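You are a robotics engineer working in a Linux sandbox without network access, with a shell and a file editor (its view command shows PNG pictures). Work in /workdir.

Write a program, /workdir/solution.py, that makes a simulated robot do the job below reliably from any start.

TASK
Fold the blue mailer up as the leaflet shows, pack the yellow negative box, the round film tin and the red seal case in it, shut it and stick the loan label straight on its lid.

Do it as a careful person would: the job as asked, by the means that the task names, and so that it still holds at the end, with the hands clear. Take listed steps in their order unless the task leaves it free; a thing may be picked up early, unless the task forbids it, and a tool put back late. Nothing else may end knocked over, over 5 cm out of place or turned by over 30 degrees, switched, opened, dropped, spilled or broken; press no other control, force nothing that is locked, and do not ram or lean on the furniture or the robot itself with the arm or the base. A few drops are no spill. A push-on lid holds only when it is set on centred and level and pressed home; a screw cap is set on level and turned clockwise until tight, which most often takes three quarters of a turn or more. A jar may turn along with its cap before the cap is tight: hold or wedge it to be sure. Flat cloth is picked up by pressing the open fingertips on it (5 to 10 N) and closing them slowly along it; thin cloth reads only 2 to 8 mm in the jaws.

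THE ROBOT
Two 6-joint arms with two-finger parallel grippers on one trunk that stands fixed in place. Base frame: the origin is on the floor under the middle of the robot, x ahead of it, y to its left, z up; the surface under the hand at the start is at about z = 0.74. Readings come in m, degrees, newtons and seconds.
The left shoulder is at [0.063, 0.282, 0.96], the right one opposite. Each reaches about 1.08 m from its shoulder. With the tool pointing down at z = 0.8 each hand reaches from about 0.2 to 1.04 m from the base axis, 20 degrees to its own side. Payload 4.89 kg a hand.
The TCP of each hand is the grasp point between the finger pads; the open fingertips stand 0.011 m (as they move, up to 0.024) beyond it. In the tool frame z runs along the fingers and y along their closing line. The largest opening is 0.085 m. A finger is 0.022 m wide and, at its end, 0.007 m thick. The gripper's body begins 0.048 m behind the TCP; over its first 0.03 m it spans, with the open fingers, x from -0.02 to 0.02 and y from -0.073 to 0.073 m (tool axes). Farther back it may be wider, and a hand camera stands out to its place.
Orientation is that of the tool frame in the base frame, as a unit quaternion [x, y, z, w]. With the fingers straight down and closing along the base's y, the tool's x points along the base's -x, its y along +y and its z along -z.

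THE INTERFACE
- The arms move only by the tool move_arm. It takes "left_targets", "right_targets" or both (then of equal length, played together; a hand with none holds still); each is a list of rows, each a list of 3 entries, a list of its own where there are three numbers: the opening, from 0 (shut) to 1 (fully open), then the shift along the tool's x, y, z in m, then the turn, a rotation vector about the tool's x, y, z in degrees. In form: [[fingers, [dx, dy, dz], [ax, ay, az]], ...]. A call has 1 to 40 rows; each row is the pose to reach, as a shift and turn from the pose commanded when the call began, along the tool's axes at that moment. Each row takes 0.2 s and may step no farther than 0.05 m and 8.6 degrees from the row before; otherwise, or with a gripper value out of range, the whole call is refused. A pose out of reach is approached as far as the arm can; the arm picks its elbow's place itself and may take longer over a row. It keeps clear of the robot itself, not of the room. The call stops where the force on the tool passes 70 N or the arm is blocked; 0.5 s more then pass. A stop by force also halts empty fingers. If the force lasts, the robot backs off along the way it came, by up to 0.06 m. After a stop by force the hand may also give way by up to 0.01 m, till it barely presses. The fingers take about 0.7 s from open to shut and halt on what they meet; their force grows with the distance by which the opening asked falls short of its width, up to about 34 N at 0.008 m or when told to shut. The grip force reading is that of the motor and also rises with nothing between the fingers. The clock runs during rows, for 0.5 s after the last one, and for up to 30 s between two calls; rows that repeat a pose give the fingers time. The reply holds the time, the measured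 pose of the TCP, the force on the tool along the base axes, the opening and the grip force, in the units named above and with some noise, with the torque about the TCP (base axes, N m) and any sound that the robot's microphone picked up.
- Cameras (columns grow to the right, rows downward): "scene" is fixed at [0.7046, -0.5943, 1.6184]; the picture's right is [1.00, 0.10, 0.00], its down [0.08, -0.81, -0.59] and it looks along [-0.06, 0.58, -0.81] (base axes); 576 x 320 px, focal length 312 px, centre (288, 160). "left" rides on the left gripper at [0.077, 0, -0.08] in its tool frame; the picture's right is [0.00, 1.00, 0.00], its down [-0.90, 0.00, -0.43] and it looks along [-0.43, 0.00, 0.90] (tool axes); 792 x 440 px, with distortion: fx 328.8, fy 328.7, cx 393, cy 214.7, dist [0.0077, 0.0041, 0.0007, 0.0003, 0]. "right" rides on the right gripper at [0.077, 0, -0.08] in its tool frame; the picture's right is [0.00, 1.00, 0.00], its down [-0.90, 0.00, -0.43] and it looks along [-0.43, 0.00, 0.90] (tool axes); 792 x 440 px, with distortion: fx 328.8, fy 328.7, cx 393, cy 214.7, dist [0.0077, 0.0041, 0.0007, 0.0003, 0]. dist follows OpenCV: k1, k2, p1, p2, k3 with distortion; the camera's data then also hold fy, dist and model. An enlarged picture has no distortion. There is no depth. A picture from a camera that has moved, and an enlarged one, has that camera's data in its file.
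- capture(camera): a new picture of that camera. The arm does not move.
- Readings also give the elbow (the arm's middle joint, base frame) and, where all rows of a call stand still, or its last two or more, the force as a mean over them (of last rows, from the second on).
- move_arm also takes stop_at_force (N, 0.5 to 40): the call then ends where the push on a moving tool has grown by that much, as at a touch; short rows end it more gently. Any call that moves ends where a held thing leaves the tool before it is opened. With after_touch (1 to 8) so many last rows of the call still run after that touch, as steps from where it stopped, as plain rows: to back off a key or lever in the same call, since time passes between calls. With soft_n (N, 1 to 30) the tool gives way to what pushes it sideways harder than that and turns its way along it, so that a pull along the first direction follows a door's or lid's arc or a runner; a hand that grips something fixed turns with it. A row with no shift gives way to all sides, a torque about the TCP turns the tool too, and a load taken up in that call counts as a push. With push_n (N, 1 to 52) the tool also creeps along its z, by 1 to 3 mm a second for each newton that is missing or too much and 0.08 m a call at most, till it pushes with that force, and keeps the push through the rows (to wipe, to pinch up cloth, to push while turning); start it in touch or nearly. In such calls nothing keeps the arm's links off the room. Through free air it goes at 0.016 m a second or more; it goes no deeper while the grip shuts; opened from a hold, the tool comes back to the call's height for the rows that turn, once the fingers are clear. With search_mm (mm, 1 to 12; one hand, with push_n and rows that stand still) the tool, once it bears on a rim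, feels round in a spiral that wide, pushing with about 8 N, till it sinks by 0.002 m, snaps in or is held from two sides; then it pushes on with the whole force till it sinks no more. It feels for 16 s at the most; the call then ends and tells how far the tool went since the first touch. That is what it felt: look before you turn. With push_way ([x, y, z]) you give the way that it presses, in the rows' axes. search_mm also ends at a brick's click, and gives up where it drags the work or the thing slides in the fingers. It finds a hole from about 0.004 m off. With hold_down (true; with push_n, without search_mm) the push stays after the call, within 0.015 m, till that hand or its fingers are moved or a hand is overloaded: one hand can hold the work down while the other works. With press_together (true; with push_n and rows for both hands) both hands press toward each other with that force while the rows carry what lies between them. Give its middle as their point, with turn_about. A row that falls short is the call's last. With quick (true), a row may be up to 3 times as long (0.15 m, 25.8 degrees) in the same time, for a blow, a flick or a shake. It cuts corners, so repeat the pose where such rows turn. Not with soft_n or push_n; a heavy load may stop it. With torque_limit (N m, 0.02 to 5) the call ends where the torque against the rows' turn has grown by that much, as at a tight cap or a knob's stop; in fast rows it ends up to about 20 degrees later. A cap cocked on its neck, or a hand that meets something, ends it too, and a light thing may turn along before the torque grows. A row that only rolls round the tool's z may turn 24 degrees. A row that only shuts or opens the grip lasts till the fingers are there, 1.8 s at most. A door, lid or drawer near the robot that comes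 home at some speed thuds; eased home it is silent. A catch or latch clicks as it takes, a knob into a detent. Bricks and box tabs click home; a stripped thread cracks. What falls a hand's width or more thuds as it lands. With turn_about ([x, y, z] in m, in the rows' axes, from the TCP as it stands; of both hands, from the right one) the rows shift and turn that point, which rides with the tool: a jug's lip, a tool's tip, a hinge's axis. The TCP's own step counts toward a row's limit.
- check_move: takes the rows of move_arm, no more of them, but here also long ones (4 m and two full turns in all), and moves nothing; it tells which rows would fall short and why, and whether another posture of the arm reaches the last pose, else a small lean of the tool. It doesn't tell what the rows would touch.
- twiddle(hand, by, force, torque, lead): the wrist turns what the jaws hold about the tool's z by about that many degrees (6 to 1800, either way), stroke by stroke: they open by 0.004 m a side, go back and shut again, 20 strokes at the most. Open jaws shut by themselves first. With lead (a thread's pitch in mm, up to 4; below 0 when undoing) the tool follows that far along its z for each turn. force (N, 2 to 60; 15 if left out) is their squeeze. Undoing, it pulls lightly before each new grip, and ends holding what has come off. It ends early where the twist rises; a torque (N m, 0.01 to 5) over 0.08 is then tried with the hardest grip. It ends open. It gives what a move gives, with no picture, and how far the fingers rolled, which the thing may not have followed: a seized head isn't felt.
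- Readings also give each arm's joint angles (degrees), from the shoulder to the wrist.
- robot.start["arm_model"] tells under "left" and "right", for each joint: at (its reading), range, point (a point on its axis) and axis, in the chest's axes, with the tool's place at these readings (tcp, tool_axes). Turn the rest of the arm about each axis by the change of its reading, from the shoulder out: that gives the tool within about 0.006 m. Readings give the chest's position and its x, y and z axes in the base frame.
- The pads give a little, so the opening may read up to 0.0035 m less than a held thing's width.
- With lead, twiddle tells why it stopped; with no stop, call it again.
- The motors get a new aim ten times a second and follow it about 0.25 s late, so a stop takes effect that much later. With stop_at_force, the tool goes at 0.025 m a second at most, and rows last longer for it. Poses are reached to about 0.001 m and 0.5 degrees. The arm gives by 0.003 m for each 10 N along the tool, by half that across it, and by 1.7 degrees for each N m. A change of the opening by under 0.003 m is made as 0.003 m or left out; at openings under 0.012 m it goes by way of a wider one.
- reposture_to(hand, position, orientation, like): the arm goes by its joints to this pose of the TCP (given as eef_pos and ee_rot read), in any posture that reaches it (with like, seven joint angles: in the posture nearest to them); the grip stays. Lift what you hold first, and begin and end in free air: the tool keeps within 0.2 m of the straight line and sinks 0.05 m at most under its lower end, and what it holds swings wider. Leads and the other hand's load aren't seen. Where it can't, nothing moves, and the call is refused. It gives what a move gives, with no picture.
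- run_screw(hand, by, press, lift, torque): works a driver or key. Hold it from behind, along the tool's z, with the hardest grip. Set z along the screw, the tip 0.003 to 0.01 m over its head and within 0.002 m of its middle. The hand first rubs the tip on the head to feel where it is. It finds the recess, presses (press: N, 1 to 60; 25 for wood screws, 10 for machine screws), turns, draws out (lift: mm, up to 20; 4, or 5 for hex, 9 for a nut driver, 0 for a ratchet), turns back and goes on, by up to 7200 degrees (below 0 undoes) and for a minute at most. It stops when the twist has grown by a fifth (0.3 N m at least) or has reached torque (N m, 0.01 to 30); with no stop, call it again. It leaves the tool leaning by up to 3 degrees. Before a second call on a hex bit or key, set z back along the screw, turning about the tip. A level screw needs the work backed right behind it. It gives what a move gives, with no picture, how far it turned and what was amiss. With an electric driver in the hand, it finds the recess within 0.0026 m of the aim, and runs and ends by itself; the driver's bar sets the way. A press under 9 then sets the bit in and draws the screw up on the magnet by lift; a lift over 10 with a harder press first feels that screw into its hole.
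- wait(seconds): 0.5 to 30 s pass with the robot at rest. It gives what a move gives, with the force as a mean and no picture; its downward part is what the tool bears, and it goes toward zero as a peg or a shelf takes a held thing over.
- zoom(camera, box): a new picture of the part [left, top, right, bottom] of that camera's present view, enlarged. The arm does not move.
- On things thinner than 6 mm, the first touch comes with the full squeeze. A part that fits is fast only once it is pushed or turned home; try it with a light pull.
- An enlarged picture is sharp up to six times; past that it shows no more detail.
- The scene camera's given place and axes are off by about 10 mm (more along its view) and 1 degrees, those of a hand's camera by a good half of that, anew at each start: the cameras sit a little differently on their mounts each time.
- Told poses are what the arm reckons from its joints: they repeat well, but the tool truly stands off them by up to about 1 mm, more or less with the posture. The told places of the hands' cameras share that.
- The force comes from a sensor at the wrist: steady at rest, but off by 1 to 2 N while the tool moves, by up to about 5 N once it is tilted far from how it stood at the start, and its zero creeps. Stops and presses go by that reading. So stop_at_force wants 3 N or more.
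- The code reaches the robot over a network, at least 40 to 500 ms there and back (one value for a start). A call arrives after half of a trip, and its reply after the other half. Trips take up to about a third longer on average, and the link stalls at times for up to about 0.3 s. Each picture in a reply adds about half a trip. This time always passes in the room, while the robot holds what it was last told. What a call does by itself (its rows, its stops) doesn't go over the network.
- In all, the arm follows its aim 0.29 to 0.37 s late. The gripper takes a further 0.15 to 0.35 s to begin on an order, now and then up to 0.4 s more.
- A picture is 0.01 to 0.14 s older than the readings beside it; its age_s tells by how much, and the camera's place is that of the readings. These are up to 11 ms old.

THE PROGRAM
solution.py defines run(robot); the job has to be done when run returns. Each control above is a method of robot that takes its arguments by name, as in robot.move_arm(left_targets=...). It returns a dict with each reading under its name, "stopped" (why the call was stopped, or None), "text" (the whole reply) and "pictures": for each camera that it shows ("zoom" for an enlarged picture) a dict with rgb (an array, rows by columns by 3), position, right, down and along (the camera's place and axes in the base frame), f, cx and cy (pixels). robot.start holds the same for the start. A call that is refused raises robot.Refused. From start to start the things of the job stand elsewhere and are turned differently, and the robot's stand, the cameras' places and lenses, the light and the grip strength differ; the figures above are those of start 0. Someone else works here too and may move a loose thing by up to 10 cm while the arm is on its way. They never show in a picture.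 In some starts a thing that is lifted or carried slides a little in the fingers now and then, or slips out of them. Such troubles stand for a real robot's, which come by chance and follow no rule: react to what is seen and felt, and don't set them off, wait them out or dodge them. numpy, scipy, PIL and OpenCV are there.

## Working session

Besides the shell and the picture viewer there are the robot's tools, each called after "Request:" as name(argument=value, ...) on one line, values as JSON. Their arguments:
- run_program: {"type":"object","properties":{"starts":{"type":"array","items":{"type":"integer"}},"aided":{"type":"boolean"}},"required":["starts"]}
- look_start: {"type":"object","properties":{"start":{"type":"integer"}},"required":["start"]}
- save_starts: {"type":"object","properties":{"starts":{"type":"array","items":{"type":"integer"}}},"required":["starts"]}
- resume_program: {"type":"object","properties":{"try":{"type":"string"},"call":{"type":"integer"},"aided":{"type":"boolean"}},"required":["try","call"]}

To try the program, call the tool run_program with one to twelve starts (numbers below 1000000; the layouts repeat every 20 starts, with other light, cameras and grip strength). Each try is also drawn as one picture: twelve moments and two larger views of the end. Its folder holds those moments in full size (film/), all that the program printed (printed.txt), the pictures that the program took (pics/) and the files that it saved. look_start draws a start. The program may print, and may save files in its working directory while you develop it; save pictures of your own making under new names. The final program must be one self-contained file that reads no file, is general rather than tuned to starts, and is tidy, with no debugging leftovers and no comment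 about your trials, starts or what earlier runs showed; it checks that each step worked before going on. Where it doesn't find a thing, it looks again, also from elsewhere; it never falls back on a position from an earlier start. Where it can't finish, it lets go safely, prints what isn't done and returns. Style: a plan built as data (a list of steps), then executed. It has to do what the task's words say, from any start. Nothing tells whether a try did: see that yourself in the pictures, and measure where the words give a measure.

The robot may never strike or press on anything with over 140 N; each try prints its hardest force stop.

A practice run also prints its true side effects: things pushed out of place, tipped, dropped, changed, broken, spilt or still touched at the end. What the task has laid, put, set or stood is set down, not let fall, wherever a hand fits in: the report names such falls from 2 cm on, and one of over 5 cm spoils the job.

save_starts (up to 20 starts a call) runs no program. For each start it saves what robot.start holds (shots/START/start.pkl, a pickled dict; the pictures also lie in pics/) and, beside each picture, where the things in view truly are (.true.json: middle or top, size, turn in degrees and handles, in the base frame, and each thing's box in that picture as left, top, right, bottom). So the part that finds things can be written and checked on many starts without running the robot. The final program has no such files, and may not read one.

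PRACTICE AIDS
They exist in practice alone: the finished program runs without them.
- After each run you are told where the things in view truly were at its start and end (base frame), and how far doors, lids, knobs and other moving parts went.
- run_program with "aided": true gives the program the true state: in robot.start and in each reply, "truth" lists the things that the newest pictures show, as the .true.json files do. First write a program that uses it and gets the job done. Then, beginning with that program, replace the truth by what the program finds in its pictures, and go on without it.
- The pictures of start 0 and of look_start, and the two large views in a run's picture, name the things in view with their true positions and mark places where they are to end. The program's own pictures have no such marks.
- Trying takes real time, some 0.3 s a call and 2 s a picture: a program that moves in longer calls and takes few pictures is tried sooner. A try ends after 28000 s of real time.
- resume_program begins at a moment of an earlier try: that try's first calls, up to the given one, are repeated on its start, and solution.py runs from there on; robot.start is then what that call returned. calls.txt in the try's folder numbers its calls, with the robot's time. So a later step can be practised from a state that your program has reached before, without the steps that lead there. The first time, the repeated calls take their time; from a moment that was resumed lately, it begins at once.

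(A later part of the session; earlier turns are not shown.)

Request:
run_program(starts=[91130,1070,1009,1010,1015,1024,1036,1046,1060,1095,1099,1066])

```text
start 91130: the program ran to its end; ended at 931 s after 380 calls; force stops 0; side effects: none; picture: runs/072_start91130/film.png
truly, at the start (base frame, m): blue mailer middle [0.623, 0.006, 0.741], turned -96.0 degrees; yellow negative box middle [0.664, 0.367, 0.753], turned 175.0 degrees; blue mailer inside top [0.627, 0.006, 0.743], turned -96.0 degrees; round film tin middle [0.671, 0.448, 0.753], turned 175.0 degrees; red seal case middle [0.678, 0.529, 0.753], turned 175.0 degrees; loan label middle [0.73, -0.295, 0.815], turned -63.0 degrees; pine loan tray middle [0.671, 0.447, 0.745], turned 175.0 degrees; blue mailer right wall top middle [0.606, -0.168, 0.741], turned to 0.0 degrees (shut 90.0, open 0.0); blue mailer right outer wall middle [0.609, -0.133, 0.741], turned to 0.0 degrees (shut 90.0, open 0.0); blue mailer right inner wall middle [0.602, -0.202, 0.741], turned to 0.0 degrees (shut 90.0, open 0.0); blue mailer right back ear middle [0.701, -0.134, 0.741], turned to 0.0 degrees (shut 90.0, open 0.0); blue mailer right front ear middle [0.519, -0.116, 0.741], turned to -0.0 degrees (shut 90.0, open 0.0); label feeder middle [0.763, -0.278, 0.777], turned -63.0 degrees; blue mailer left inner wall middle [0.643, 0.215, 0.741], turned to 0.0 degrees (shut 90.0, open 0.0); blue mailer back wall middle [0.715, -0.002, 0.741], turned to 0.0 degrees (shut 90.0, open 0.0); blue mailer right lid wing middle [0.796, -0.131, 0.741], turned to 0.0 degrees (shut 90.0, open 0.0)
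truly, at the end (base frame, m): loan label middle [0.617, 0.032, 0.804], turned -89.0 degrees; blue mailer left wall top middle [0.612, 0.155, 0.805], turned to 82.5 degrees (shut 90.0, open 0.0); blue mailer right wall top middle [0.617, -0.055, 0.805], turned to 84.6 degrees (shut 90.0, open 0.0); blue mailer left lid wing middle [0.612, 0.147, 0.779], turned to 89.9 degrees (shut 90.0, open 0.0); blue mailer right lid wing middle [0.617, -0.047, 0.779], turned to 90.2 degrees (shut 90.0, open 0.0); blue mailer left outer wall middle [0.611, 0.158, 0.773], turned to 89.6 degrees (shut 90.0, open 0.0); blue mailer left inner wall middle [0.612, 0.151, 0.774], turned to 96.8 degrees (shut 90.0, open 0.0); blue mailer right outer wall middle [0.617, -0.059, 0.773], turned to 89.6 degrees (shut 90.0, open 0.0); blue mailer right inner wall middle [0.617, -0.052, 0.774], turned to 94.8 degrees (shut 90.0, open 0.0); blue mailer lid middle [0.615, 0.05, 0.802], turned to 91.5 degrees (shut 90.0, open 0.0); blue mailer front wall middle [0.552, 0.048, 0.773], turned to 89.4 degrees (shut 90.0, open 0.0); blue mailer tuck flap middle [0.555, 0.048, 0.772], turned to 88.1 degrees (shut 90.0, open 0.0); blue mailer back wall middle [0.675, 0.051, 0.773], turned to 90.7 degrees (shut 90.0, open 0.0); label feeder middle [0.763, -0.278, 0.777], turned -63.0 degrees; pine loan tray middle [0.671, 0.447, 0.745], turned 175.0 degrees
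truly, parts that move: blue mailer right wall top turns from 90 (shut) to 0 (open) degrees: 0 at the start, 0 to 85.8 on the way, 84.6 at the end; blue mailer right outer wall turns from 90 (shut) to 0 (open) degrees: 0 at the start, 0 to 90.5 on the way, 89.6 at the end; blue mailer right inner wall turns from 90 (shut) to 0 (open) degrees: 0 at the start, 0 to 138.3 on the way, 94.8 at the end; blue mailer right back ear turns from 90 (shut) to 0 (open) degrees: 0 at the start, -57.6 to 168.4 on the way, 89.6 at the end; blue mailer right front ear turns from 90 (shut) to 0 (open) degrees: -0 at the start, -63.9 to 172 on the way, 89.5 at the end; blue mailer left inner wall turns from 90 (shut) to 0 (open) degrees: 0 at the start, 0 to 140.7 on the way, 96.8 at the end; blue mailer back wall turns from 90 (shut) to 0 (open) degrees: 0 at the start, 0 to 154.6 on the way, 90.7 at the end; blue mailer right lid wing turns from 90 (shut) to 0 (open) degrees: 0 at the start, 0 to 172 on the way, 90.2 at the end
All done.

start 1070: the program ran to its end; ended at 824 s after 312 calls; force stops 1, the hardest at 70 N; side effects: none; picture: runs/072_start1070/film.png
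truly, at the start (base frame, m): blue mailer middle [0.623, 0.006, 0.741], turned -96.0 degrees; yellow negative box middle [0.664, 0.367, 0.753], turned 175.0 degrees; blue mailer inside top [0.627, 0.006, 0.743], turned -96.0 degrees; round film tin middle [0.671, 0.448, 0.753], turned 175.0 degrees; red seal case middle [0.678, 0.529, 0.753], turned 175.0 degrees; loan label middle [0.73, -0.295, 0.815], turned -63.0 degrees; blue mailer right front ear middle [0.519, -0.116, 0.741], turned to -0.0 degrees (shut 90.0, open 0.0); blue mailer right outer wall middle [0.609, -0.133, 0.741], turned to 0.0 degrees (shut 90.0, open 0.0); blue mailer right wall top middle [0.606, -0.168, 0.741], turned to 0.0 degrees (shut 90.0, open 0.0); blue mailer front wall middle [0.53, 0.015, 0.741], turned to 0.0 degrees (shut 90.0, open 0.0); blue mailer right inner wall middle [0.602, -0.202, 0.741], turned to 0.0 degrees (shut 90.0, open 0.0); blue mailer right back ear middle [0.701, -0.134, 0.741], turned to 0.0 degrees (shut 90.0, open 0.0); blue mailer back wall middle [0.715, -0.002, 0.741], turned to 0.0 degrees (shut 90.0, open 0.0); blue mailer left front ear middle [0.544, 0.147, 0.741], turned to -0.0 degrees (shut 90.0, open 0.0); pine loan tray middle [0.671, 0.447, 0.745], turned 175.0 degrees; blue mailer left outer wall middle [0.636, 0.146, 0.741], turned to 0.0 degrees (shut 90.0, open 0.0)
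truly, at the end (base frame, m): blue mailer middle [0.622, 0.077, 0.742], turned -89.0 degrees; yellow negative box middle [0.666, 0.369, 0.753], turned 172.0 degrees; blue mailer inside top [0.626, 0.077, 0.743], turned -89.0 degrees; round film tin middle [0.671, 0.446, 0.753], turned 175.0 degrees; red seal case middle [0.677, 0.527, 0.753], turned 175.0 degrees; loan label middle [0.73, -0.295, 0.815], turned -63.0 degrees; blue mailer tuck flap middle [0.67, 0.078, 0.95], turned to 25.0 degrees (shut 90.0, open 0.0); blue mailer left lid wing middle [0.681, 0.198, 0.865], turned to 0.0 degrees (shut 90.0, open 0.0); blue mailer right lid wing middle [0.684, -0.042, 0.865], turned to 0.0 degrees (shut 90.0, open 0.0); blue mailer lid middle [0.683, 0.078, 0.864], turned to -0.8 degrees (shut 90.0, open 0.0); blue mailer right front ear middle [0.59, -0.028, 0.771], turned to 90.6 degrees (shut 90.0, open 0.0); blue mailer left front ear middle [0.588, 0.182, 0.771], turned to 89.8 degrees (shut 90.0, open 0.0); blue mailer right back ear middle [0.657, -0.028, 0.771], turned to 87.4 degrees (shut 90.0, open 0.0); blue mailer left back ear middle [0.655, 0.183, 0.771], turned to 88.3 degrees (shut 90.0, open 0.0); blue mailer right wall top middle [0.625, -0.098, 0.742], turned to 0.0 degrees (shut 90.0, open 0.0); blue mailer left wall top middle [0.62, 0.252, 0.742], turned to 0.0 degrees (shut 90.0, open 0.0)
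truly, parts that move: blue mailer right front ear turns from 90 (shut) to 0 (open) degrees: -0 at the start, -62.3 to 172 on the way, 90.6 at the end; blue mailer right outer wall turns from 90 (shut) to 0 (open) degrees: 0 at the start, 0 to 0.1 on the way, 0 at the end; blue mailer right wall top turns from 90 (shut) to 0 (open) degrees: 0 at the start, 0 to 0.1 on the way, 0 at the end; blue mailer front wall turns from 90 (shut) to 0 (open) degrees: 0 at the start, 0 to 156.8 on the way, 91.4 at the end; blue mailer right inner wall turns from 90 (shut) to 0 (open) degrees: 0 at the start, 0 to 0 on the way, -0 at the end; blue mailer right back ear turns from 90 (shut) to 0 (open) degrees: 0 at the start, -59.8 to 168 on the way, 87.4 at the end; blue mailer back wall turns from 90 (shut) to 0 (open) degrees: 0 at the start, 0 to 155.3 on the way, 91 at the end; blue mailer left front ear turns from 90 (shut) to 0 (open) degrees: -0 at the start, -64.7 to 172 on the way, 89.8 at the end
Hitch in "roll the left wall in": stopped in row 10 (left hand): the force on the tool passed its limit at 70 N (the readings are from after the stop); the commanded pose is now the measured one
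Not done: roll the left wall in; roll the right wall in; pack the yellow negative box; slide the yellow negative box to its end; pack the round film tin; slide the round film tin to its end; pack the red seal case; fold the right wing in; fold the left wing in; fold the flap in; shut the lid; lay the label on the lid; press the label on

start 1009: the program ran to its end; ended at 940 s after 394 calls; force stops 0; side effects: none; picture: runs/072_start1009/film.png
truly, at the start (base frame, m): blue mailer middle [0.568, -0.066, 0.741], turned -131.0 degrees; yellow negative box middle [0.547, 0.42, 0.753], turned -31.0 degrees; blue mailer inside top [0.571, -0.068, 0.743], turned -131.0 degrees; round film tin middle [0.505, 0.35, 0.753], turned -31.0 degrees; red seal case middle [0.464, 0.281, 0.753], turned -31.0 degrees; loan label middle [0.582, -0.382, 0.815], turned -94.0 degrees; pine loan tray middle [0.506, 0.351, 0.745], turned -31.0 degrees; blue mailer right back ear middle [0.55, -0.226, 0.741], turned to 0.0 degrees (shut 90.0, open 0.0); blue mailer right outer wall middle [0.476, -0.171, 0.741], turned to 0.0 degrees (shut 90.0, open 0.0); blue mailer right wall top middle [0.453, -0.197, 0.741], turned to 0.0 degrees (shut 90.0, open 0.0); blue mailer back wall middle [0.638, -0.127, 0.741], turned to -0.0 degrees (shut 90.0, open 0.0); blue mailer right inner wall middle [0.43, -0.223, 0.741], turned to 0.0 degrees (shut 90.0, open 0.0); blue mailer right front ear middle [0.412, -0.105, 0.741], turned to -0.0 degrees (shut 90.0, open 0.0); blue mailer right lid wing middle [0.628, -0.278, 0.741], turned to 0.0 degrees (shut 90.0, open 0.0); blue mailer left front ear middle [0.587, 0.094, 0.741], turned to -0.0 degrees (shut 90.0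, open 0.0); blue mailer front wall middle [0.499, -0.004, 0.741], turned to 0.0 degrees (shut 90.0, open 0.0)
truly, at the end (base frame, m): loan label middle [0.585, -0.015, 0.804], turned -90.0 degrees; blue mailer left wall top middle [0.579, 0.107, 0.805], turned to 82.8 degrees (shut 90.0, open 0.0); blue mailer right wall top middle [0.584, -0.103, 0.805], turned to 80.3 degrees (shut 90.0, open 0.0); blue mailer left lid wing middle [0.58, 0.099, 0.779], turned to 90.1 degrees (shut 90.0, open 0.0); blue mailer right lid wing middle [0.585, -0.095, 0.779], turned to 91.2 degrees (shut 90.0, open 0.0); blue mailer left outer wall middle [0.579, 0.11, 0.773], turned to 89.6 degrees (shut 90.0, open 0.0); blue mailer right outer wall middle [0.584, -0.107, 0.773], turned to 89.6 degrees (shut 90.0, open 0.0); blue mailer right inner wall middle [0.584, -0.099, 0.775], turned to 98.9 degrees (shut 90.0, open 0.0); blue mailer left inner wall middle [0.579, 0.103, 0.774], turned to 96.5 degrees (shut 90.0, open 0.0); blue mailer lid middle [0.582, 0.002, 0.802], turned to 91.5 degrees (shut 90.0, open 0.0); blue mailer front wall middle [0.52, 0.0, 0.773], turned to 89.4 degrees (shut 90.0, open 0.0); blue mailer tuck flap middle [0.523, 0.001, 0.772], turned to 88.1 degrees (shut 90.0, open 0.0); blue mailer back wall middle [0.643, 0.003, 0.773], turned to 90.7 degrees (shut 90.0, open 0.0); label feeder middle [0.619, -0.385, 0.777], turned -94.0 degrees; pine loan tray middle [0.505, 0.351, 0.745], turned -31.0 degrees
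truly, parts that move: blue mailer right back ear turns from 90 (shut) to 0 (open) degrees: 0 at the start, -60 to 168.1 on the way, 89.6 at the end; blue mailer right outer wall turns from 90 (shut) to 0 (open) degrees: 0 at the start, 0 to 90.5 on the way, 89.6 at the end; blue mailer right wall top turns from 90 (shut) to 0 (open) degrees: 0 at the start, -0.9 to 81.6 on the way, 80.3 at the end; blue mailer back wall turns from 90 (shut) to 0 (open) degrees: -0 at the start, -0 to 155.4 on the way, 90.7 at the end; blue mailer right inner wall turns from 90 (shut) to 0 (open) degrees: 0 at the start, 0 to 140.8 on the way, 98.9 at the end; blue mailer right front ear turns from 90 (shut) to 0 (open) degrees: -0 at the start, -63.9 to 172 on the way, 89.6 at the end; blue mailer right lid wing turns from 90 (shut) to 0 (open) degrees: 0 at the start, 0 to 172 on the way, 91.2 at the end; blue mailer left front ear turns from 90 (shut) to 0 (open) degrees: -0 at the start, -65.9 to 172 on the way, 89.5 at the end
Hitch in "pack the round film tin": something is in the way beside the round film tin
All done.

start 1010: the program ran to its end; ended at 991 s after 384 calls; force stops 0; side effects: none; picture: runs/072_start1010/film.png
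truly, at the start (base frame, m): blue mailer middle [0.623, 0.006, 0.741], turned -96.0 degrees; yellow negative box middle [0.664, 0.367, 0.753], turned 175.0 degrees; blue mailer inside top [0.627, 0.006, 0.743], turned -96.0 degrees; round film tin middle [0.671, 0.448, 0.753], turned 175.0 degrees; red seal case middle [0.678, 0.529, 0.753], turned 175.0 degrees; loan label middle [0.73, -0.295, 0.815], turned -63.0 degrees; pine loan tray middle [0.671, 0.447, 0.745], turned 175.0 degrees; blue mailer right front ear middle [0.519, -0.116, 0.741], turned to -0.0 degrees (shut 90.0, open 0.0); blue mailer right outer wall middle [0.609, -0.133, 0.741], turned to 0.0 degrees (shut 90.0, open 0.0); blue mailer right wall top middle [0.606, -0.168, 0.741], turned to 0.0 degrees (shut 90.0, open 0.0); blue mailer right inner wall middle [0.602, -0.202, 0.741], turned to 0.0 degrees (shut 90.0, open 0.0); blue mailer front wall middle [0.53, 0.015, 0.741], turned to 0.0 degrees (shut 90.0, open 0.0); blue mailer right back ear middle [0.701, -0.134, 0.741], turned to 0.0 degrees (shut 90.0, open 0.0); blue mailer left inner wall middle [0.643, 0.215, 0.741], turned to 0.0 degrees (shut 90.0, open 0.0); blue mailer back wall middle [0.715, -0.002, 0.741], turned to 0.0 degrees (shut 90.0, open 0.0); label feeder middle [0.763, -0.278, 0.777], turned -63.0 degrees
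truly, at the end (base frame, m): loan label middle [0.619, 0.033, 0.804], turned -89.0 degrees; blue mailer left wall top middle [0.611, 0.155, 0.805], turned to 79.4 degrees (shut 90.0, open 0.0); blue mailer right wall top middle [0.619, -0.055, 0.805], turned to 85.1 degrees (shut 90.0, open 0.0); blue mailer right lid wing middle [0.619, -0.046, 0.779], turned to 90.9 degrees (shut 90.0, open 0.0); blue mailer left lid wing middle [0.612, 0.147, 0.779], turned to 90.6 degrees (shut 90.0, open 0.0); blue mailer left outer wall middle [0.611, 0.159, 0.773], turned to 89.7 degrees (shut 90.0, open 0.0); blue mailer right outer wall middle [0.619, -0.058, 0.773], turned to 89.6 degrees (shut 90.0, open 0.0); blue mailer left inner wall middle [0.611, 0.152, 0.775], turned to 99.8 degrees (shut 90.0, open 0.0); blue mailer right inner wall middle [0.619, -0.051, 0.774], turned to 94.2 degrees (shut 90.0, open 0.0); blue mailer lid middle [0.616, 0.05, 0.802], turned to 91.5 degrees (shut 90.0, open 0.0); blue mailer front wall middle [0.553, 0.048, 0.773], turned to 89.4 degrees (shut 90.0, open 0.0); blue mailer tuck flap middle [0.557, 0.048, 0.772], turned to 88.1 degrees (shut 90.0, open 0.0); blue mailer back wall middle [0.676, 0.053, 0.773], turned to 90.7 degrees (shut 90.0, open 0.0); label feeder middle [0.763, -0.278, 0.777], turned -62.0 degrees; pine loan tray middle [0.671, 0.449, 0.745], turned 175.0 degrees
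truly, parts that move: blue mailer right front ear turns from 90 (shut) to 0 (open) degrees: -0 at the start, -66.5 to 172 on the way, 89.5 at the end; blue mailer right outer wall turns from 90 (shut) to 0 (open) degrees: 0 at the start, 0 to 90.5 on the way, 89.6 at the end; blue mailer right wall top turns from 90 (shut) to 0 (open) degrees: 0 at the start, -0.5 to 86.4 on the way, 85.1 at the end; blue mailer right inner wall turns from 90 (shut) to 0 (open) degrees: 0 at the start, 0 to 140.7 on the way, 94.2 at the end; blue mailer front wall turns from 90 (shut) to 0 (open) degrees: 0 at the start, 0 to 157.7 on the way, 89.4 at the end; blue mailer right back ear turns from 90 (shut) to 0 (open) degrees: 0 at the start, -58.7 to 171.7 on the way, 89.6 at the end; blue mailer left inner wall turns from 90 (shut) to 0 (open) degrees: 0 at the start, 0 to 140.4 on the way, 99.8 at the end; blue mailer back wall turns from 90 (shut) to 0 (open) degrees: 0 at the start, 0 to 155 on the way, 90.7 at the end
All done.

start 1015: the program ran to its end; ended at 1064 s after 386 calls; force stops 0; side effects: none; picture: runs/072_start1015/film.png
truly, at the start (base frame, m): blue mailer middle [0.566, -0.048, 0.741], turned -102.0 degrees; yellow negative box middle [0.708, 0.273, 0.753], turned -92.0 degrees; blue mailer inside top [0.57, -0.049, 0.743], turned -102.0 degrees; round film tin middle [0.627, 0.276, 0.753], turned -92.0 degrees; red seal case middle [0.546, 0.279, 0.753], turned -92.0 degrees; loan label middle [0.536, -0.405, 0.815], turned -94.0 degrees; blue mailer right outer wall middle [0.537, -0.185, 0.741], turned to 0.0 degrees (shut 90.0, open 0.0); blue mailer right wall top middle [0.53, -0.219, 0.741], turned to 0.0 degrees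 (shut 90.0, open 0.0); pine loan tray middle [0.628, 0.276, 0.745], turned -92.0 degrees; blue mailer right front ear middle [0.449, -0.159, 0.741], turned to -0.0 degrees (shut 90.0, open 0.0); blue mailer right back ear middle [0.629, -0.197, 0.741], turned to 0.0 degrees (shut 90.0, open 0.0); blue mailer right inner wall middle [0.523, -0.253, 0.741], turned to 0.0 degrees (shut 90.0, open 0.0); blue mailer front wall middle [0.476, -0.029, 0.741], turned to 0.0 degrees (shut 90.0, open 0.0); blue mailer left inner wall middle [0.61, 0.157, 0.741], turned to 0.0 degrees (shut 90.0, open 0.0); blue mailer back wall middle [0.658, -0.067, 0.741], turned to 0.0 degrees (shut 90.0, open 0.0); blue mailer left wall top middle [0.602, 0.123, 0.741], turned to 0.0 degrees (shut 90.0, open 0.0)
truly, at the end (base frame, m): loan label middle [0.679, -0.104, 0.804], turned -89.0 degrees; blue mailer right wall top middle [0.682, -0.193, 0.805], turned to 80.0 degrees (shut 90.0, open 0.0); blue mailer left wall top middle [0.676, 0.017, 0.805], turned to 79.8 degrees (shut 90.0, open 0.0); blue mailer right lid wing middle [0.682, -0.184, 0.779], turned to 91.7 degrees (shut 90.0, open 0.0); blue mailer left lid wing middle [0.677, 0.008, 0.779], turned to 91.7 degrees (shut 90.0, open 0.0); blue mailer right outer wall middle [0.682, -0.196, 0.773], turned to 89.6 degrees (shut 90.0, open 0.0); blue mailer left outer wall middle [0.676, 0.02, 0.773], turned to 89.6 degrees (shut 90.0, open 0.0); blue mailer right inner wall middle [0.682, -0.189, 0.775], turned to 99.2 degrees (shut 90.0, open 0.0); blue mailer left inner wall middle [0.677, 0.013, 0.775], turned to 99.4 degrees (shut 90.0, open 0.0); blue mailer lid middle [0.68, -0.088, 0.802], turned to 91.5 degrees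 (shut 90.0, open 0.0); label feeder middle [0.573, -0.408, 0.777], turned -94.0 degrees; blue mailer front wall middle [0.617, -0.09, 0.773], turned to 89.4 degrees (shut 90.0, open 0.0); blue mailer tuck flap middle [0.62, -0.09, 0.772], turned to 88.1 degrees (shut 90.0, open 0.0); blue mailer back wall middle [0.74, -0.086, 0.773], turned to 90.7 degrees (shut 90.0, open 0.0); pine loan tray middle [0.628, 0.276, 0.745], turned -92.0 degrees; mailer leaflet middle [0.984, -0.037, 0.873], turned -83.0 degrees
truly, parts that move: blue mailer right outer wall turns from 90 (shut) to 0 (open) degrees: 0 at the start, 0 to 90.5 on the way, 89.6 at the end; blue mailer right wall top turns from 90 (shut) to 0 (open) degrees: 0 at the start, -0.6 to 81.3 on the way, 80 at the end; blue mailer right front ear turns from 90 (shut) to 0 (open) degrees: -0 at the start, -65.4 to 172 on the way, 89.6 at the end; blue mailer right back ear turns from 90 (shut) to 0 (open) degrees: 0 at the start, -60 to 171.9 on the way, 89.6 at the end; blue mailer right inner wall turns from 90 (shut) to 0 (open) degrees: 0 at the start, 0 to 141 on the way, 99.2 at the end; blue mailer front wall turns from 90 (shut) to 0 (open) degrees: 0 at the start, 0 to 157.3 on the way, 89.4 at the end; blue mailer left inner wall turns from 90 (shut) to 0 (open) degrees: 0 at the start, 0 to 140.5 on the way, 99.4 at the end; blue mailer back wall turns from 90 (shut) to 0 (open) degrees: 0 at the start, 0 to 155.3 on the way, 90.7 at the end
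All done.

start 1024: the program ran to its end; ended at 961 s after 392 calls; force stops 0; side effects: none; picture: runs/072_start1024/film.png
truly, at the start (base frame, m): blue mailer middle [0.612, 0.018, 0.741], turned -60.0 degrees; yellow negative box middle [0.67, 0.345, 0.753], turned -90.0 degrees; blue mailer inside top [0.615, 0.02, 0.743], turned -60.0 degrees; round film tin middle [0.589, 0.345, 0.753], turned -90.0 degrees; red seal case middle [0.508, 0.345, 0.753], turned -90.0 degrees; loan label middle [0.579, -0.391, 0.815], turned -71.0 degrees; blue mailer right front ear middle [0.599, -0.142, 0.741], turned to -0.0 degrees (shut 90.0, open 0.0); blue mailer right wall top middle [0.7, -0.133, 0.741], turned to 0.0 degrees (shut 90.0, open 0.0); blue mailer right outer wall middle [0.682, -0.103, 0.741], turned to 0.0 degrees (shut 90.0, open 0.0); blue mailer right inner wall middle [0.717, -0.162, 0.741], turned to 0.0 degrees (shut 90.0, open 0.0); blue mailer front wall middle [0.531, -0.028, 0.741], turned to 0.0 degrees (shut 90.0, open 0.0); label feeder middle [0.614, -0.379, 0.777], turned -71.0 degrees; blue mailer right back ear middle [0.757, -0.05, 0.741], turned to 0.0 degrees (shut 90.0, open 0.0); pine loan tray middle [0.59, 0.345, 0.745], turned -90.0 degrees; small yellow t-shirt middle [0.849, 0.503, 0.783], its own corners (two of the hem, then the upper outer ends) [[0.786, 0.515, 0.747], [0.865, 0.527, 0.747], [0.872, 0.435, 0.766], [0.793, 0.56, 0.746]], the middle of its top edge [0.94, 0.448, 0.746], 15% lying open; small linen hamper middle [0.845, 0.502, 0.785], turned -90.0 degrees
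truly, at the end (base frame, m): loan label middle [0.592, -0.036, 0.804], turned -92.0 degrees; blue mailer right wall top middle [0.594, -0.123, 0.805], turned to 83.3 degrees (shut 90.0, open 0.0); blue mailer left wall top middle [0.594, 0.087, 0.805], turned to 81.8 degrees (shut 90.0, open 0.0); blue mailer right lid wing middle [0.595, -0.115, 0.779], turned to 90.1 degrees (shut 90.0, open 0.0); blue mailer left lid wing middle [0.595, 0.079, 0.779], turned to 89.9 degrees (shut 90.0, open 0.0); blue mailer right outer wall middle [0.594, -0.127, 0.773], turned to 89.6 degrees (shut 90.0, open 0.0); blue mailer left outer wall middle [0.594, 0.09, 0.773], turned to 89.6 degrees (shut 90.0, open 0.0); blue mailer left inner wall middle [0.594, 0.083, 0.774], turned to 97.5 degrees (shut 90.0, open 0.0); blue mailer right inner wall middle [0.594, -0.12, 0.774], turned to 96.0 degrees (shut 90.0, open 0.0); blue mailer lid middle [0.595, -0.018, 0.802], turned to 91.5 degrees (shut 90.0, open 0.0); label feeder middle [0.614, -0.379, 0.777], turned -71.0 degrees; blue mailer front wall middle [0.532, -0.018, 0.773], turned to 89.4 degrees (shut 90.0, open 0.0); blue mailer tuck flap middle [0.535, -0.018, 0.772], turned to 88.1 degrees (shut 90.0, open 0.0); blue mailer back wall middle [0.655, -0.018, 0.773], turned to 90.7 degrees (shut 90.0, open 0.0); pine loan tray middle [0.589, 0.345, 0.745], turned -90.0 degrees
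truly, parts that move: blue mailer right front ear turns from 90 (shut) to 0 (open) degrees: -0 at the start, -64 to 172 on the way, 89.5 at the end; blue mailer right wall top turns from 90 (shut) to 0 (open) degrees: 0 at the start, -0.5 to 84.6 on the way, 83.3 at the end; blue mailer right outer wall turns from 90 (shut) to 0 (open) degrees: 0 at the start, 0 to 90.5 on the way, 89.6 at the end; blue mailer right inner wall turns from 90 (shut) to 0 (open) degrees: 0 at the start, 0 to 141.1 on the way, 96 at the end; blue mailer front wall turns from 90 (shut) to 0 (open) degrees: 0 at the start, 0 to 157.5 on the way, 89.4 at the end; blue mailer right back ear turns from 90 (shut) to 0 (open) degrees: 0 at the start, -31.7 to 170.4 on the way, 89.6 at the end; blue mailer left back ear turns from 90 (shut) to 0 (open) degrees: 0 at the start, -58.9 to 168.3 on the way, 89.6 at the end; blue mailer left lid wing turns from 90 (shut) to 0 (open) degrees: 0 at the start, 0 to 172 on the way, 89.9 at the end
All done.

start 1036: the program ran to its end; ended at 1128 s after 394 calls; force stops 0; side effects: none; picture: runs/072_start1036/film.png
truly, at the start (base frame, m): blue mailer middle [0.681, -0.129, 0.741], turned -74.0 degrees; yellow negative box middle [0.82, 0.245, 0.753], turned -90.0 degrees; blue mailer inside top [0.685, -0.128, 0.743], turned -74.0 degrees; round film tin middle [0.739, 0.245, 0.753], turned -90.0 degrees; red seal case middle [0.658, 0.245, 0.753], turned -90.0 degrees; loan label middle [0.72, -0.472, 0.815], turned -103.0 degrees; blue mailer left inner wall middle [0.624, 0.072, 0.741], turned to 0.0 degrees (shut 90.0, open 0.0); blue mailer left wall top middle [0.633, 0.039, 0.741], turned to 0.0 degrees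 (shut 90.0, open 0.0); blue mailer left outer wall middle [0.643, 0.006, 0.741], turned to 0.0 degrees (shut 90.0, open 0.0); blue mailer left front ear middle [0.557, -0.027, 0.741], turned to -0.0 degrees (shut 90.0, open 0.0); blue mailer right inner wall middle [0.738, -0.33, 0.741], turned to 0.0 degrees (shut 90.0, open 0.0); blue mailer right wall top middle [0.729, -0.297, 0.741], turned to 0.0 degrees (shut 90.0, open 0.0); blue mailer right outer wall middle [0.719, -0.264, 0.741], turned to 0.0 degrees (shut 90.0, open 0.0); blue mailer right front ear middle [0.629, -0.281, 0.741], turned to -0.0 degrees (shut 90.0, open 0.0); label feeder middle [0.756, -0.481, 0.777], turned -103.0 degrees; pine loan tray middle [0.74, 0.245, 0.745], turned -90.0 degrees
truly, at the end (base frame, m): loan label middle [0.656, -0.106, 0.804], turned -90.0 degrees; blue mailer left wall top middle [0.654, 0.014, 0.805], turned to 80.8 degrees (shut 90.0, open 0.0); blue mailer right wall top middle [0.656, -0.197, 0.805], turned to 86.9 degrees (shut 90.0, open 0.0); blue mailer left lid wing middle [0.654, 0.005, 0.779], turned to 91.4 degrees (shut 90.0, open 0.0); blue mailer right lid wing middle [0.656, -0.188, 0.779], turned to 91.6 degrees (shut 90.0, open 0.0); blue mailer left outer wall middle [0.653, 0.017, 0.773], turned to 89.6 degrees (shut 90.0, open 0.0); blue mailer left inner wall middle [0.654, 0.01, 0.775], turned to 98.5 degrees (shut 90.0, open 0.0); blue mailer right outer wall middle [0.656, -0.2, 0.773], turned to 89.6 degrees (shut 90.0, open 0.0); blue mailer right inner wall middle [0.656, -0.193, 0.774], turned to 92.4 degrees (shut 90.0, open 0.0); blue mailer lid middle [0.655, -0.091, 0.802], turned to 91.5 degrees (shut 90.0, open 0.0);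 blue mailer front wall middle [0.593, -0.092, 0.773], turned to 89.4 degrees (shut 90.0, open 0.0); blue mailer tuck flap middle [0.596, -0.092, 0.772], turned to 88.1 degrees (shut 90.0, open 0.0); blue mailer back wall middle [0.716, -0.091, 0.773], turned to 90.7 degrees (shut 90.0, open 0.0); pine loan tray middle [0.739, 0.245, 0.745], turned -90.0 degrees; label feeder middle [0.756, -0.481, 0.777], turned -103.0 degrees
truly, parts that move: blue mailer left inner wall turns from 90 (shut) to 0 (open) degrees: 0 at the start, 0 to 140.4 on the way, 98.5 at the end; blue mailer left wall top turns from 90 (shut) to 0 (open) degrees: 0 at the start, -0.7 to 82 on the way, 80.8 at the end; blue mailer left outer wall turns from 90 (shut) to 0 (open) degrees: 0 at the start, 0 to 90.5 on the way, 89.6 at the end; blue mailer left front ear turns from 90 (shut) to 0 (open) degrees: -0 at the start, -66.6 to 172 on the way, 89.6 at the end; blue mailer right inner wall turns from 90 (shut) to 0 (open) degrees: 0 at the start, 0 to 140 on the way, 92.4 at the end; blue mailer right wall top turns from 90 (shut) to 0 (open) degrees: 0 at the start, -0.6 to 88.3 on the way, 86.9 at the end; blue mailer right outer wall turns from 90 (shut) to 0 (open) degrees: 0 at the start, 0 to 90.5 on the way, 89.6 at the end; blue mailer right front ear turns from 90 (shut) to 0 (open) degrees: -0 at the start, -65 to 172 on the way, 89.5 at the end
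All done.

start 1046: the program ran to its end; ended at 1130 s after 396 calls; force stops 0; side effects: none; picture: runs/072_start1046/film.png
truly, at the start (base frame, m): blue mailer middle [0.654, -0.052, 0.741], turned -94.0 degrees; yellow negative box middle [0.72, 0.295, 0.753], turned -90.0 degrees; blue mailer inside top [0.658, -0.052, 0.743], turned -94.0 degrees; round film tin middle [0.639, 0.295, 0.753], turned -90.0 degrees; red seal case middle [0.558, 0.295, 0.753], turned -90.0 degrees; loan label middle [0.679, -0.428, 0.815], turned -93.0 degrees; pine loan tray middle [0.64, 0.295, 0.745], turned -90.0 degrees; blue mailer right inner wall middle [0.64, -0.26, 0.741], turned to 0.0 degrees (shut 90.0, open 0.0); blue mailer right wall top middle [0.642, -0.226, 0.741], turned to 0.0 degrees (shut 90.0, open 0.0); blue mailer right outer wall middle [0.645, -0.191, 0.741], turned to 0.0 degrees (shut 90.0, open 0.0); blue mailer right front ear middle [0.554, -0.178, 0.741], turned to -0.0 degrees (shut 90.0, open 0.0); blue mailer right back ear middle [0.737, -0.19, 0.741], turned to 0.0 degrees (shut 90.0, open 0.0); blue mailer left inner wall middle [0.668, 0.157, 0.741], turned to 0.0 degrees (shut 90.0, open 0.0); label feeder middle [0.716, -0.43, 0.777], turned -93.0 degrees; blue mailer left wall top middle [0.666, 0.123, 0.741], turned to 0.0 degrees (shut 90.0, open 0.0); blue mailer front wall middle [0.561, -0.046, 0.741], turned to 0.0 degrees (shut 90.0, open 0.0)
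truly, at the end (base frame, m): loan label middle [0.593, -0.086, 0.804], turned -90.0 degrees; blue mailer left wall top middle [0.59, 0.036, 0.805], turned to 79.0 degrees (shut 90.0, open 0.0); blue mailer right wall top middle [0.591, -0.175, 0.805], turned to 79.5 degrees (shut 90.0, open 0.0); blue mailer left lid wing middle [0.591, 0.027, 0.779], turned to 91.8 degrees (shut 90.0, open 0.0); blue mailer right lid wing middle [0.592, -0.166, 0.779], turned to 91.7 degrees (shut 90.0, open 0.0); blue mailer left outer wall middle [0.59, 0.039, 0.773], turned to 89.7 degrees (shut 90.0, open 0.0); blue mailer left inner wall middle [0.59, 0.032, 0.775], turned to 100.3 degrees (shut 90.0, open 0.0); blue mailer right outer wall middle [0.591, -0.178, 0.773], turned to 89.7 degrees (shut 90.0, open 0.0); blue mailer right inner wall middle [0.591, -0.171, 0.775], turned to 99.7 degrees (shut 90.0, open 0.0); blue mailer lid middle [0.592, -0.07, 0.802], turned to 91.5 degrees (shut 90.0, open 0.0); blue mailer front wall middle [0.529, -0.07, 0.773], turned to 89.4 degrees (shut 90.0, open 0.0); blue mailer tuck flap middle [0.532, -0.07, 0.772], turned to 88.1 degrees (shut 90.0, open 0.0); blue mailer back wall middle [0.652, -0.069, 0.773], turned to 90.7 degrees (shut 90.0, open 0.0); label feeder middle [0.716, -0.43, 0.777], turned -92.0 degrees; pine loan tray middle [0.639, 0.295, 0.745], turned -90.0 degrees
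truly, parts that move: blue mailer right inner wall turns from 90 (shut) to 0 (open) degrees: 0 at the start, 0 to 140.9 on the way, 99.7 at the end; blue mailer right wall top turns from 90 (shut) to 0 (open) degrees: 0 at the start, 0 to 80.9 on the way, 79.5 at the end; blue mailer right outer wall turns from 90 (shut) to 0 (open) degrees: 0 at the start, 0 to 90.5 on the way, 89.7 at the end; blue mailer right front ear turns from 90 (shut) to 0 (open) degrees: -0 at the start, -63.4 to 172 on the way, 89.6 at the end; blue mailer right back ear turns from 90 (shut) to 0 (open) degrees: 0 at the start, -59.7 to 167.3 on the way, 89.6 at the end; blue mailer left inner wall turns from 90 (shut) to 0 (open) degrees: 0 at the start, 0 to 136.2 on the way, 100.3 at the end; blue mailer left wall top turns from 90 (shut) to 0 (open) degrees: 0 at the start, -0.5 to 80.3 on the way, 79 at the end; blue mailer front wall turns from 90 (shut) to 0 (open) degrees: 0 at the start, 0 to 157.4 on the way, 89.4 at the end
All done.

start 1060: the program ran to its end; ended at 937 s after 377 calls; force stops 0; side effects: none; picture: runs/072_start1060/film.png
truly, at the start (base frame, m): blue mailer middle [0.624, -0.036, 0.741], turned -112.0 degrees; yellow negative box middle [0.538, 0.319, 0.753], turned 92.0 degrees; blue mailer inside top [0.628, -0.037, 0.743], turned -112.0 degrees; round film tin middle [0.619, 0.321, 0.753], turned 92.0 degrees; red seal case middle [0.7, 0.323, 0.753], turned 92.0 degrees; loan label middle [0.66, -0.345, 0.815], turned -94.0 degrees; blue mailer right outer wall middle [0.572, -0.166, 0.741], turned to 0.0 degrees (shut 90.0, open 0.0); blue mailer right wall top middle [0.559, -0.198, 0.741], turned to 0.0 degrees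 (shut 90.0, open 0.0); blue mailer right inner wall middle [0.547, -0.23, 0.741], turned to 0.0 degrees (shut 90.0, open 0.0); blue mailer right back ear middle [0.66, -0.193, 0.741], turned to 0.0 degrees (shut 90.0, open 0.0); blue mailer right front ear middle [0.49, -0.124, 0.741], turned to -0.0 degrees (shut 90.0, open 0.0); pine loan tray middle [0.618, 0.321, 0.745], turned 92.0 degrees; label feeder middle [0.696, -0.347, 0.777], turned -94.0 degrees; blue mailer back wall middle [0.711, -0.07, 0.741], turned to -0.0 degrees (shut 90.0, open 0.0); blue mailer right lid wing middle [0.752, -0.216, 0.741], turned to 0.0 degrees (shut 90.0, open 0.0); blue mailer front wall middle [0.538, -0.001, 0.741], turned to 0.0 degrees (shut 90.0, open 0.0)
truly, at the end (base frame, m): loan label middle [0.593, -0.05, 0.804], turned -90.0 degrees; blue mailer left wall top middle [0.59, 0.071, 0.805], turned to 79.3 degrees (shut 90.0, open 0.0); blue mailer right wall top middle [0.593, -0.139, 0.805], turned to 80.7 degrees (shut 90.0, open 0.0); blue mailer left lid wing middle [0.591, 0.063, 0.779], turned to 90.1 degrees (shut 90.0, open 0.0); blue mailer right lid wing middle [0.594, -0.131, 0.779], turned to 90.2 degrees (shut 90.0, open 0.0); blue mailer left outer wall middle [0.59, 0.075, 0.773], turned to 89.7 degrees (shut 90.0, open 0.0); blue mailer left inner wall middle [0.59, 0.068, 0.775], turned to 100.0 degrees (shut 90.0, open 0.0); blue mailer right outer wall middle [0.593, -0.142, 0.773], turned to 89.6 degrees (shut 90.0, open 0.0); blue mailer right inner wall middle [0.593, -0.135, 0.775], turned to 98.6 degrees (shut 90.0, open 0.0); blue mailer lid middle [0.592, -0.034, 0.802], turned to 91.5 degrees (shut 90.0, open 0.0); label feeder middle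 [0.696, -0.348, 0.777], turned -94.0 degrees; blue mailer front wall middle [0.53, -0.035, 0.773], turned to 89.4 degrees (shut 90.0, open 0.0); blue mailer tuck flap middle [0.533, -0.035, 0.772], turned to 88.1 degrees (shut 90.0, open 0.0); blue mailer back wall middle [0.653, -0.033, 0.773], turned to 90.7 degrees (shut 90.0, open 0.0); pine loan tray middle [0.618, 0.321, 0.745], turned 92.0 degrees
truly, parts that move: blue mailer right outer wall turns from 90 (shut) to 0 (open) degrees: 0 at the start, 0 to 90.5 on the way, 89.6 at the end; blue mailer right wall top turns from 90 (shut) to 0 (open) degrees: 0 at the start, -0.6 to 82 on the way, 80.7 at the end; blue mailer right inner wall turns from 90 (shut) to 0 (open) degrees: 0 at the start, 0 to 141 on the way, 98.6 at the end; blue mailer right back ear turns from 90 (shut) to 0 (open) degrees: 0 at the start, -60.2 to 170.3 on the way, 89.6 at the end; blue mailer right front ear turns from 90 (shut) to 0 (open) degrees: -0 at the start, -65 to 172 on the way, 89.6 at the end; blue mailer back wall turns from 90 (shut) to 0 (open) degrees: -0 at the start, -0 to 155.4 on the way, 90.7 at the end; blue mailer right lid wing turns from 90 (shut) to 0 (open) degrees: 0 at the start, 0 to 172 on the way, 90.2 at the end; blue mailer front wall turns from 90 (shut) to 0 (open) degrees: 0 at the start, 0 to 157.9 on the way, 89.4 at the end
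All done.

start 1095: the program ran to its end; ended at 1048 s after 383 calls; force stops 0; side effects: none; picture: runs/072_start1095/film.png
truly, at the start (base frame, m): blue mailer middle [0.566, -0.048, 0.741], turned -102.0 degrees; yellow negative box middle [0.708, 0.273, 0.753], turned -92.0 degrees; blue mailer inside top [0.57, -0.049, 0.743], turned -102.0 degrees; round film tin middle [0.627, 0.276, 0.753], turned -92.0 degrees; red seal case middle [0.546, 0.279, 0.753], turned -92.0 degrees; loan label middle [0.536, -0.405, 0.815], turned -94.0 degrees; label feeder middle [0.573, -0.408, 0.777], turned -94.0 degrees; blue mailer right back ear middle [0.629, -0.197, 0.741], turned to 0.0 degrees (shut 90.0, open 0.0); blue mailer right inner wall middle [0.523, -0.253, 0.741], turned to 0.0 degrees (shut 90.0, open 0.0); blue mailer right wall top middle [0.53, -0.219, 0.741], turned to 0.0 degrees (shut 90.0, open 0.0); blue mailer right outer wall middle [0.537, -0.185, 0.741], turned to 0.0 degrees (shut 90.0, open 0.0); blue mailer right lid wing middle [0.723, -0.204, 0.741], turned to 0.0 degrees (shut 90.0, open 0.0); blue mailer right front ear middle [0.449, -0.159, 0.741], turned to -0.0 degrees (shut 90.0, open 0.0); blue mailer back wall middle [0.658, -0.067, 0.741], turned to 0.0 degrees (shut 90.0, open 0.0); blue mailer lid middle [0.747, -0.086, 0.741], turned to 0.0 degrees (shut 90.0, open 0.0); pine loan tray middle [0.628, 0.276, 0.745], turned -92.0 degrees
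truly, at the end (base frame, m): loan label middle [0.67, -0.11, 0.804], turned -89.0 degrees; blue mailer right wall top middle [0.673, -0.198, 0.805], turned to 82.2 degrees (shut 90.0, open 0.0); blue mailer left wall top middle [0.666, 0.012, 0.805], turned to 81.1 degrees (shut 90.0, open 0.0); blue mailer right lid wing middle [0.674, -0.19, 0.779], turned to 91.5 degrees (shut 90.0, open 0.0); blue mailer left lid wing middle [0.667, 0.003, 0.779], turned to 90.8 degrees (shut 90.0, open 0.0); blue mailer right outer wall middle [0.674, -0.202, 0.773], turned to 89.6 degrees (shut 90.0, open 0.0); blue mailer right inner wall middle [0.673, -0.195, 0.774], turned to 97.1 degrees (shut 90.0, open 0.0); blue mailer left outer wall middle [0.666, 0.015, 0.773], turned to 89.6 degrees (shut 90.0, open 0.0); blue mailer left inner wall middle [0.666, 0.008, 0.775], turned to 98.1 degrees (shut 90.0, open 0.0); blue mailer lid middle [0.67, -0.093, 0.802], turned to 91.5 degrees (shut 90.0, open 0.0); label feeder middle [0.573, -0.408, 0.777], turned -94.0 degrees; blue mailer front wall middle [0.608, -0.095, 0.773], turned to 89.4 degrees (shut 90.0, open 0.0); blue mailer tuck flap middle [0.611, -0.095, 0.772], turned to 88.1 degrees (shut 90.0, open 0.0); blue mailer back wall middle [0.731, -0.091, 0.773], turned to 90.7 degrees (shut 90.0, open 0.0); pine loan tray middle [0.627, 0.276, 0.745], turned -92.0 degrees; mailer leaflet middle [0.984, -0.038, 0.873], turned -83.0 degrees
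truly, parts that move: blue mailer right back ear turns from 90 (shut) to 0 (open) degrees: 0 at the start, -59.1 to 168.7 on the way, 89.6 at the end; blue mailer right inner wall turns from 90 (shut) to 0 (open) degrees: 0 at the start, 0 to 140.6 on the way, 97.1 at the end; blue mailer right wall top turns from 90 (shut) to 0 (open) degrees: 0 at the start, -0.6 to 83.5 on the way, 82.2 at the end; blue mailer right outer wall turns from 90 (shut) to 0 (open) degrees: 0 at the start, 0 to 90.5 on the way, 89.6 at the end; blue mailer right lid wing turns from 90 (shut) to 0 (open) degrees: 0 at the start, 0 to 172 on the way, 91.5 at the end; blue mailer right front ear turns from 90 (shut) to 0 (open) degrees: -0 at the start, -65.8 to 172 on the way, 89.5 at the end; blue mailer back wall turns from 90 (shut) to 0 (open) degrees: 0 at the start, 0 to 155.1 on the way, 90.7 at the end; blue mailer lid turns from 90 (shut) to 0 (open) degrees: 0 at the start, -41.7 to 91.5 on the way, 91.5 at the end
All done.

start 1099: the program ran to its end; ended at 963 s after 394 calls; force stops 0; side effects: none; picture: runs/072_start1099/film.png
truly, at the start (base frame, m): blue mailer middle [0.661, 0.099, 0.741], turned -98.0 degrees; yellow negative box middle [0.659, 0.569, 0.753], turned 7.0 degrees; blue mailer inside top [0.665, 0.099, 0.743], turned -98.0 degrees; round film tin middle [0.669, 0.489, 0.753], turned 7.0 degrees; red seal case middle [0.679, 0.408, 0.753], turned 7.0 degrees; loan label middle [0.674, -0.244, 0.815], turned -74.0 degrees; blue mailer right front ear middle [0.552, -0.019, 0.741], turned to -0.0 degrees (shut 90.0, open 0.0); pine loan tray middle [0.669, 0.49, 0.745], turned 7.0 degrees; blue mailer right wall top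 middle [0.637, -0.074, 0.741], turned to 0.0 degrees (shut 90.0, open 0.0); blue mailer right outer wall middle [0.641, -0.039, 0.741], turned to 0.0 degrees (shut 90.0, open 0.0); blue mailer right inner wall middle [0.632, -0.108, 0.741], turned to 0.0 degrees (shut 90.0, open 0.0); blue mailer left inner wall middle [0.69, 0.306, 0.741], turned to 0.0 degrees (shut 90.0, open 0.0); blue mailer front wall middle [0.569, 0.112, 0.741], turned to 0.0 degrees (shut 90.0, open 0.0); blue mailer left front ear middle [0.588, 0.243, 0.741], turned to -0.0 degrees (shut 90.0, open 0.0); blue mailer right back ear middle [0.733, -0.045, 0.741], turned to 0.0 degrees (shut 90.0, open 0.0); blue mailer left wall top middle [0.685, 0.272, 0.741], turned to 0.0 degrees (shut 90.0, open 0.0)
truly, at the end (base frame, m): loan label middle [0.645, 0.125, 0.804], turned -91.0 degrees; blue mailer left wall top middle [0.641, 0.247, 0.805], turned to 85.7 degrees (shut 90.0, open 0.0); blue mailer right wall top middle [0.643, 0.036, 0.805], turned to 82.2 degrees (shut 90.0, open 0.0); blue mailer left lid wing middle [0.642, 0.238, 0.779], turned to 90.1 degrees (shut 90.0, open 0.0); blue mailer right lid wing middle [0.644, 0.044, 0.779], turned to 89.7 degrees (shut 90.0, open 0.0); blue mailer left outer wall middle [0.641, 0.25, 0.773], turned to 89.6 degrees (shut 90.0, open 0.0); blue mailer right outer wall middle [0.643, 0.033, 0.773], turned to 89.6 degrees (shut 90.0, open 0.0); blue mailer left inner wall middle [0.641, 0.243, 0.774], turned to 93.7 degrees (shut 90.0, open 0.0); blue mailer right inner wall middle [0.643, 0.04, 0.774], turned to 97.1 degrees (shut 90.0, open 0.0); blue mailer lid middle [0.643, 0.141, 0.802], turned to 91.5 degrees (shut 90.0, open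 0.0); blue mailer front wall middle [0.58, 0.141, 0.773], turned to 89.4 degrees (shut 90.0, open 0.0); blue mailer tuck flap middle [0.583, 0.141, 0.772], turned to 88.1 degrees (shut 90.0, open 0.0); blue mailer back wall middle [0.703, 0.142, 0.773], turned to 90.7 degrees (shut 90.0, open 0.0); label feeder middle [0.71, -0.233, 0.777], turned -73.0 degrees; pine loan tray middle [0.669, 0.489, 0.745], turned 7.0 degrees
truly, parts that move: blue mailer right front ear turns from 90 (shut) to 0 (open) degrees: -0 at the start, -63.3 to 172 on the way, 89.5 at the end; blue mailer right wall top turns from 90 (shut) to 0 (open) degrees: 0 at the start, -0.8 to 83.4 on the way, 82.2 at the end; blue mailer right outer wall turns from 90 (shut) to 0 (open) degrees: 0 at the start, 0 to 90.5 on the way, 89.6 at the end; blue mailer right inner wall turns from 90 (shut) to 0 (open) degrees: 0 at the start, 0 to 140.6 on the way, 97.1 at the end; blue mailer left inner wall turns from 90 (shut) to 0 (open) degrees: 0 at the start, 0 to 140.1 on the way, 93.7 at the end; blue mailer front wall turns from 90 (shut) to 0 (open) degrees: 0 at the start, 0 to 157.2 on the way, 89.4 at the end; blue mailer left front ear turns from 90 (shut) to 0 (open) degrees: -0 at the start, -66.1 to 172 on the way, 89.5 at the end; blue mailer right back ear turns from 90 (shut) to 0 (open) degrees: 0 at the start, -34 to 170.4 on the way, 89.6 at the end
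All done.

start 1066: the program ran to its end; ended at 1002 s after 408 calls; force stops 0; side effects: none; picture: runs/072_start1066/film.png
truly, at the start (base frame, m): blue mailer middle [0.654, -0.052, 0.741], turned -94.0 degrees; yellow negative box middle [0.72, 0.295, 0.753], turned -90.0 degrees; blue mailer inside top [0.658, -0.052, 0.743], turned -94.0 degrees; round film tin middle [0.639, 0.295, 0.753], turned -90.0 degrees; red seal case middle [0.558, 0.295, 0.753], turned -90.0 degrees; loan label middle [0.679, -0.428, 0.815], turned -93.0 degrees; pine loan tray middle [0.64, 0.295, 0.745], turned -90.0 degrees; blue mailer right wall top middle [0.642, -0.226, 0.741], turned to 0.0 degrees (shut 90.0, open 0.0); blue mailer right inner wall middle [0.64, -0.26, 0.741], turned to 0.0 degrees (shut 90.0, open 0.0); blue mailer right back ear middle [0.737, -0.19, 0.741], turned to 0.0 degrees (shut 90.0, open 0.0); blue mailer right outer wall middle [0.645, -0.191, 0.741], turned to 0.0 degrees (shut 90.0, open 0.0); blue mailer left inner wall middle [0.668, 0.157, 0.741], turned to 0.0 degrees (shut 90.0, open 0.0); blue mailer left wall top middle [0.666, 0.123, 0.741], turned to 0.0 degrees (shut 90.0, open 0.0); label feeder middle [0.716, -0.43, 0.777], turned -93.0 degrees; blue mailer right lid wing middle [0.831, -0.184, 0.741], turned to 0.0 degrees (shut 90.0, open 0.0); blue mailer right front ear middle [0.554, -0.178, 0.741], turned to -0.0 degrees (shut 90.0, open 0.0)
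truly, at the end (base frame, m): loan label middle [0.596, -0.08, 0.804], turned -92.0 degrees; blue mailer left wall top middle [0.593, 0.044, 0.805], turned to 79.4 degrees (shut 90.0, open 0.0); blue mailer right wall top middle [0.591, -0.167, 0.805], turned to 80.9 degrees (shut 90.0, open 0.0); blue mailer left lid wing middle [0.593, 0.036, 0.779], turned to 90.2 degrees (shut 90.0, open 0.0); blue mailer right lid wing middle [0.592, -0.158, 0.779], turned to 90.4 degrees (shut 90.0, open 0.0); blue mailer left outer wall middle [0.593, 0.047, 0.773], turned to 89.7 degrees (shut 90.0, open 0.0); blue mailer right outer wall middle [0.591, -0.17, 0.773], turned to 89.6 degrees (shut 90.0, open 0.0); blue mailer left inner wall middle [0.593, 0.04, 0.775], turned to 99.8 degrees (shut 90.0, open 0.0); blue mailer right inner wall middle [0.591, -0.163, 0.775], turned to 98.4 degrees (shut 90.0, open 0.0); blue mailer lid middle [0.593, -0.061, 0.802], turned to 91.5 degrees (shut 90.0, open 0.0); blue mailer front wall middle [0.53, -0.061, 0.773], turned to 89.4 degrees (shut 90.0, open 0.0); blue mailer tuck flap middle [0.533, -0.061, 0.772], turned to 88.1 degrees (shut 90.0, open 0.0); blue mailer back wall middle [0.653, -0.062, 0.773], turned to 90.7 degrees (shut 90.0, open 0.0); pine loan tray middle [0.639, 0.295, 0.745], turned -90.0 degrees; label feeder middle [0.716, -0.43, 0.777], turned -92.0 degrees
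truly, parts that move: blue mailer right wall top turns from 90 (shut) to 0 (open) degrees: 0 at the start, -0.2 to 82.2 on the way, 80.9 at the end; blue mailer right inner wall turns from 90 (shut) to 0 (open) degrees: 0 at the start, -0.3 to 140.6 on the way, 98.4 at the end; blue mailer right back ear turns from 90 (shut) to 0 (open) degrees: 0 at the start, -58.8 to 170 on the way, 89.6 at the end; blue mailer right outer wall turns from 90 (shut) to 0 (open) degrees: 0 at the start, 0 to 90.4 on the way, 89.6 at the end; blue mailer left inner wall turns from 90 (shut) to 0 (open) degrees: 0 at the start, 0 to 139.6 on the way, 99.8 at the end; blue mailer left wall top turns from 90 (shut) to 0 (open) degrees: 0 at the start, -0.8 to 80.7 on the way, 79.4 at the end; blue mailer right lid wing turns from 90 (shut) to 0 (open) degrees: 0 at the start, 0 to 172 on the way, 90.4 at the end; blue mailer right front ear turns from 90 (shut) to 0 (open) degrees: -0 at the start, -64.1 to 172 on the way, 89.6 at the end
Hitch in "roll the right wall in": the edge has slipped off the finger
Hitch in "pack the round film tin": stopped in row 6 (left hand): the held thing left the tool; the commanded pose is now the measured one
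All done.
```

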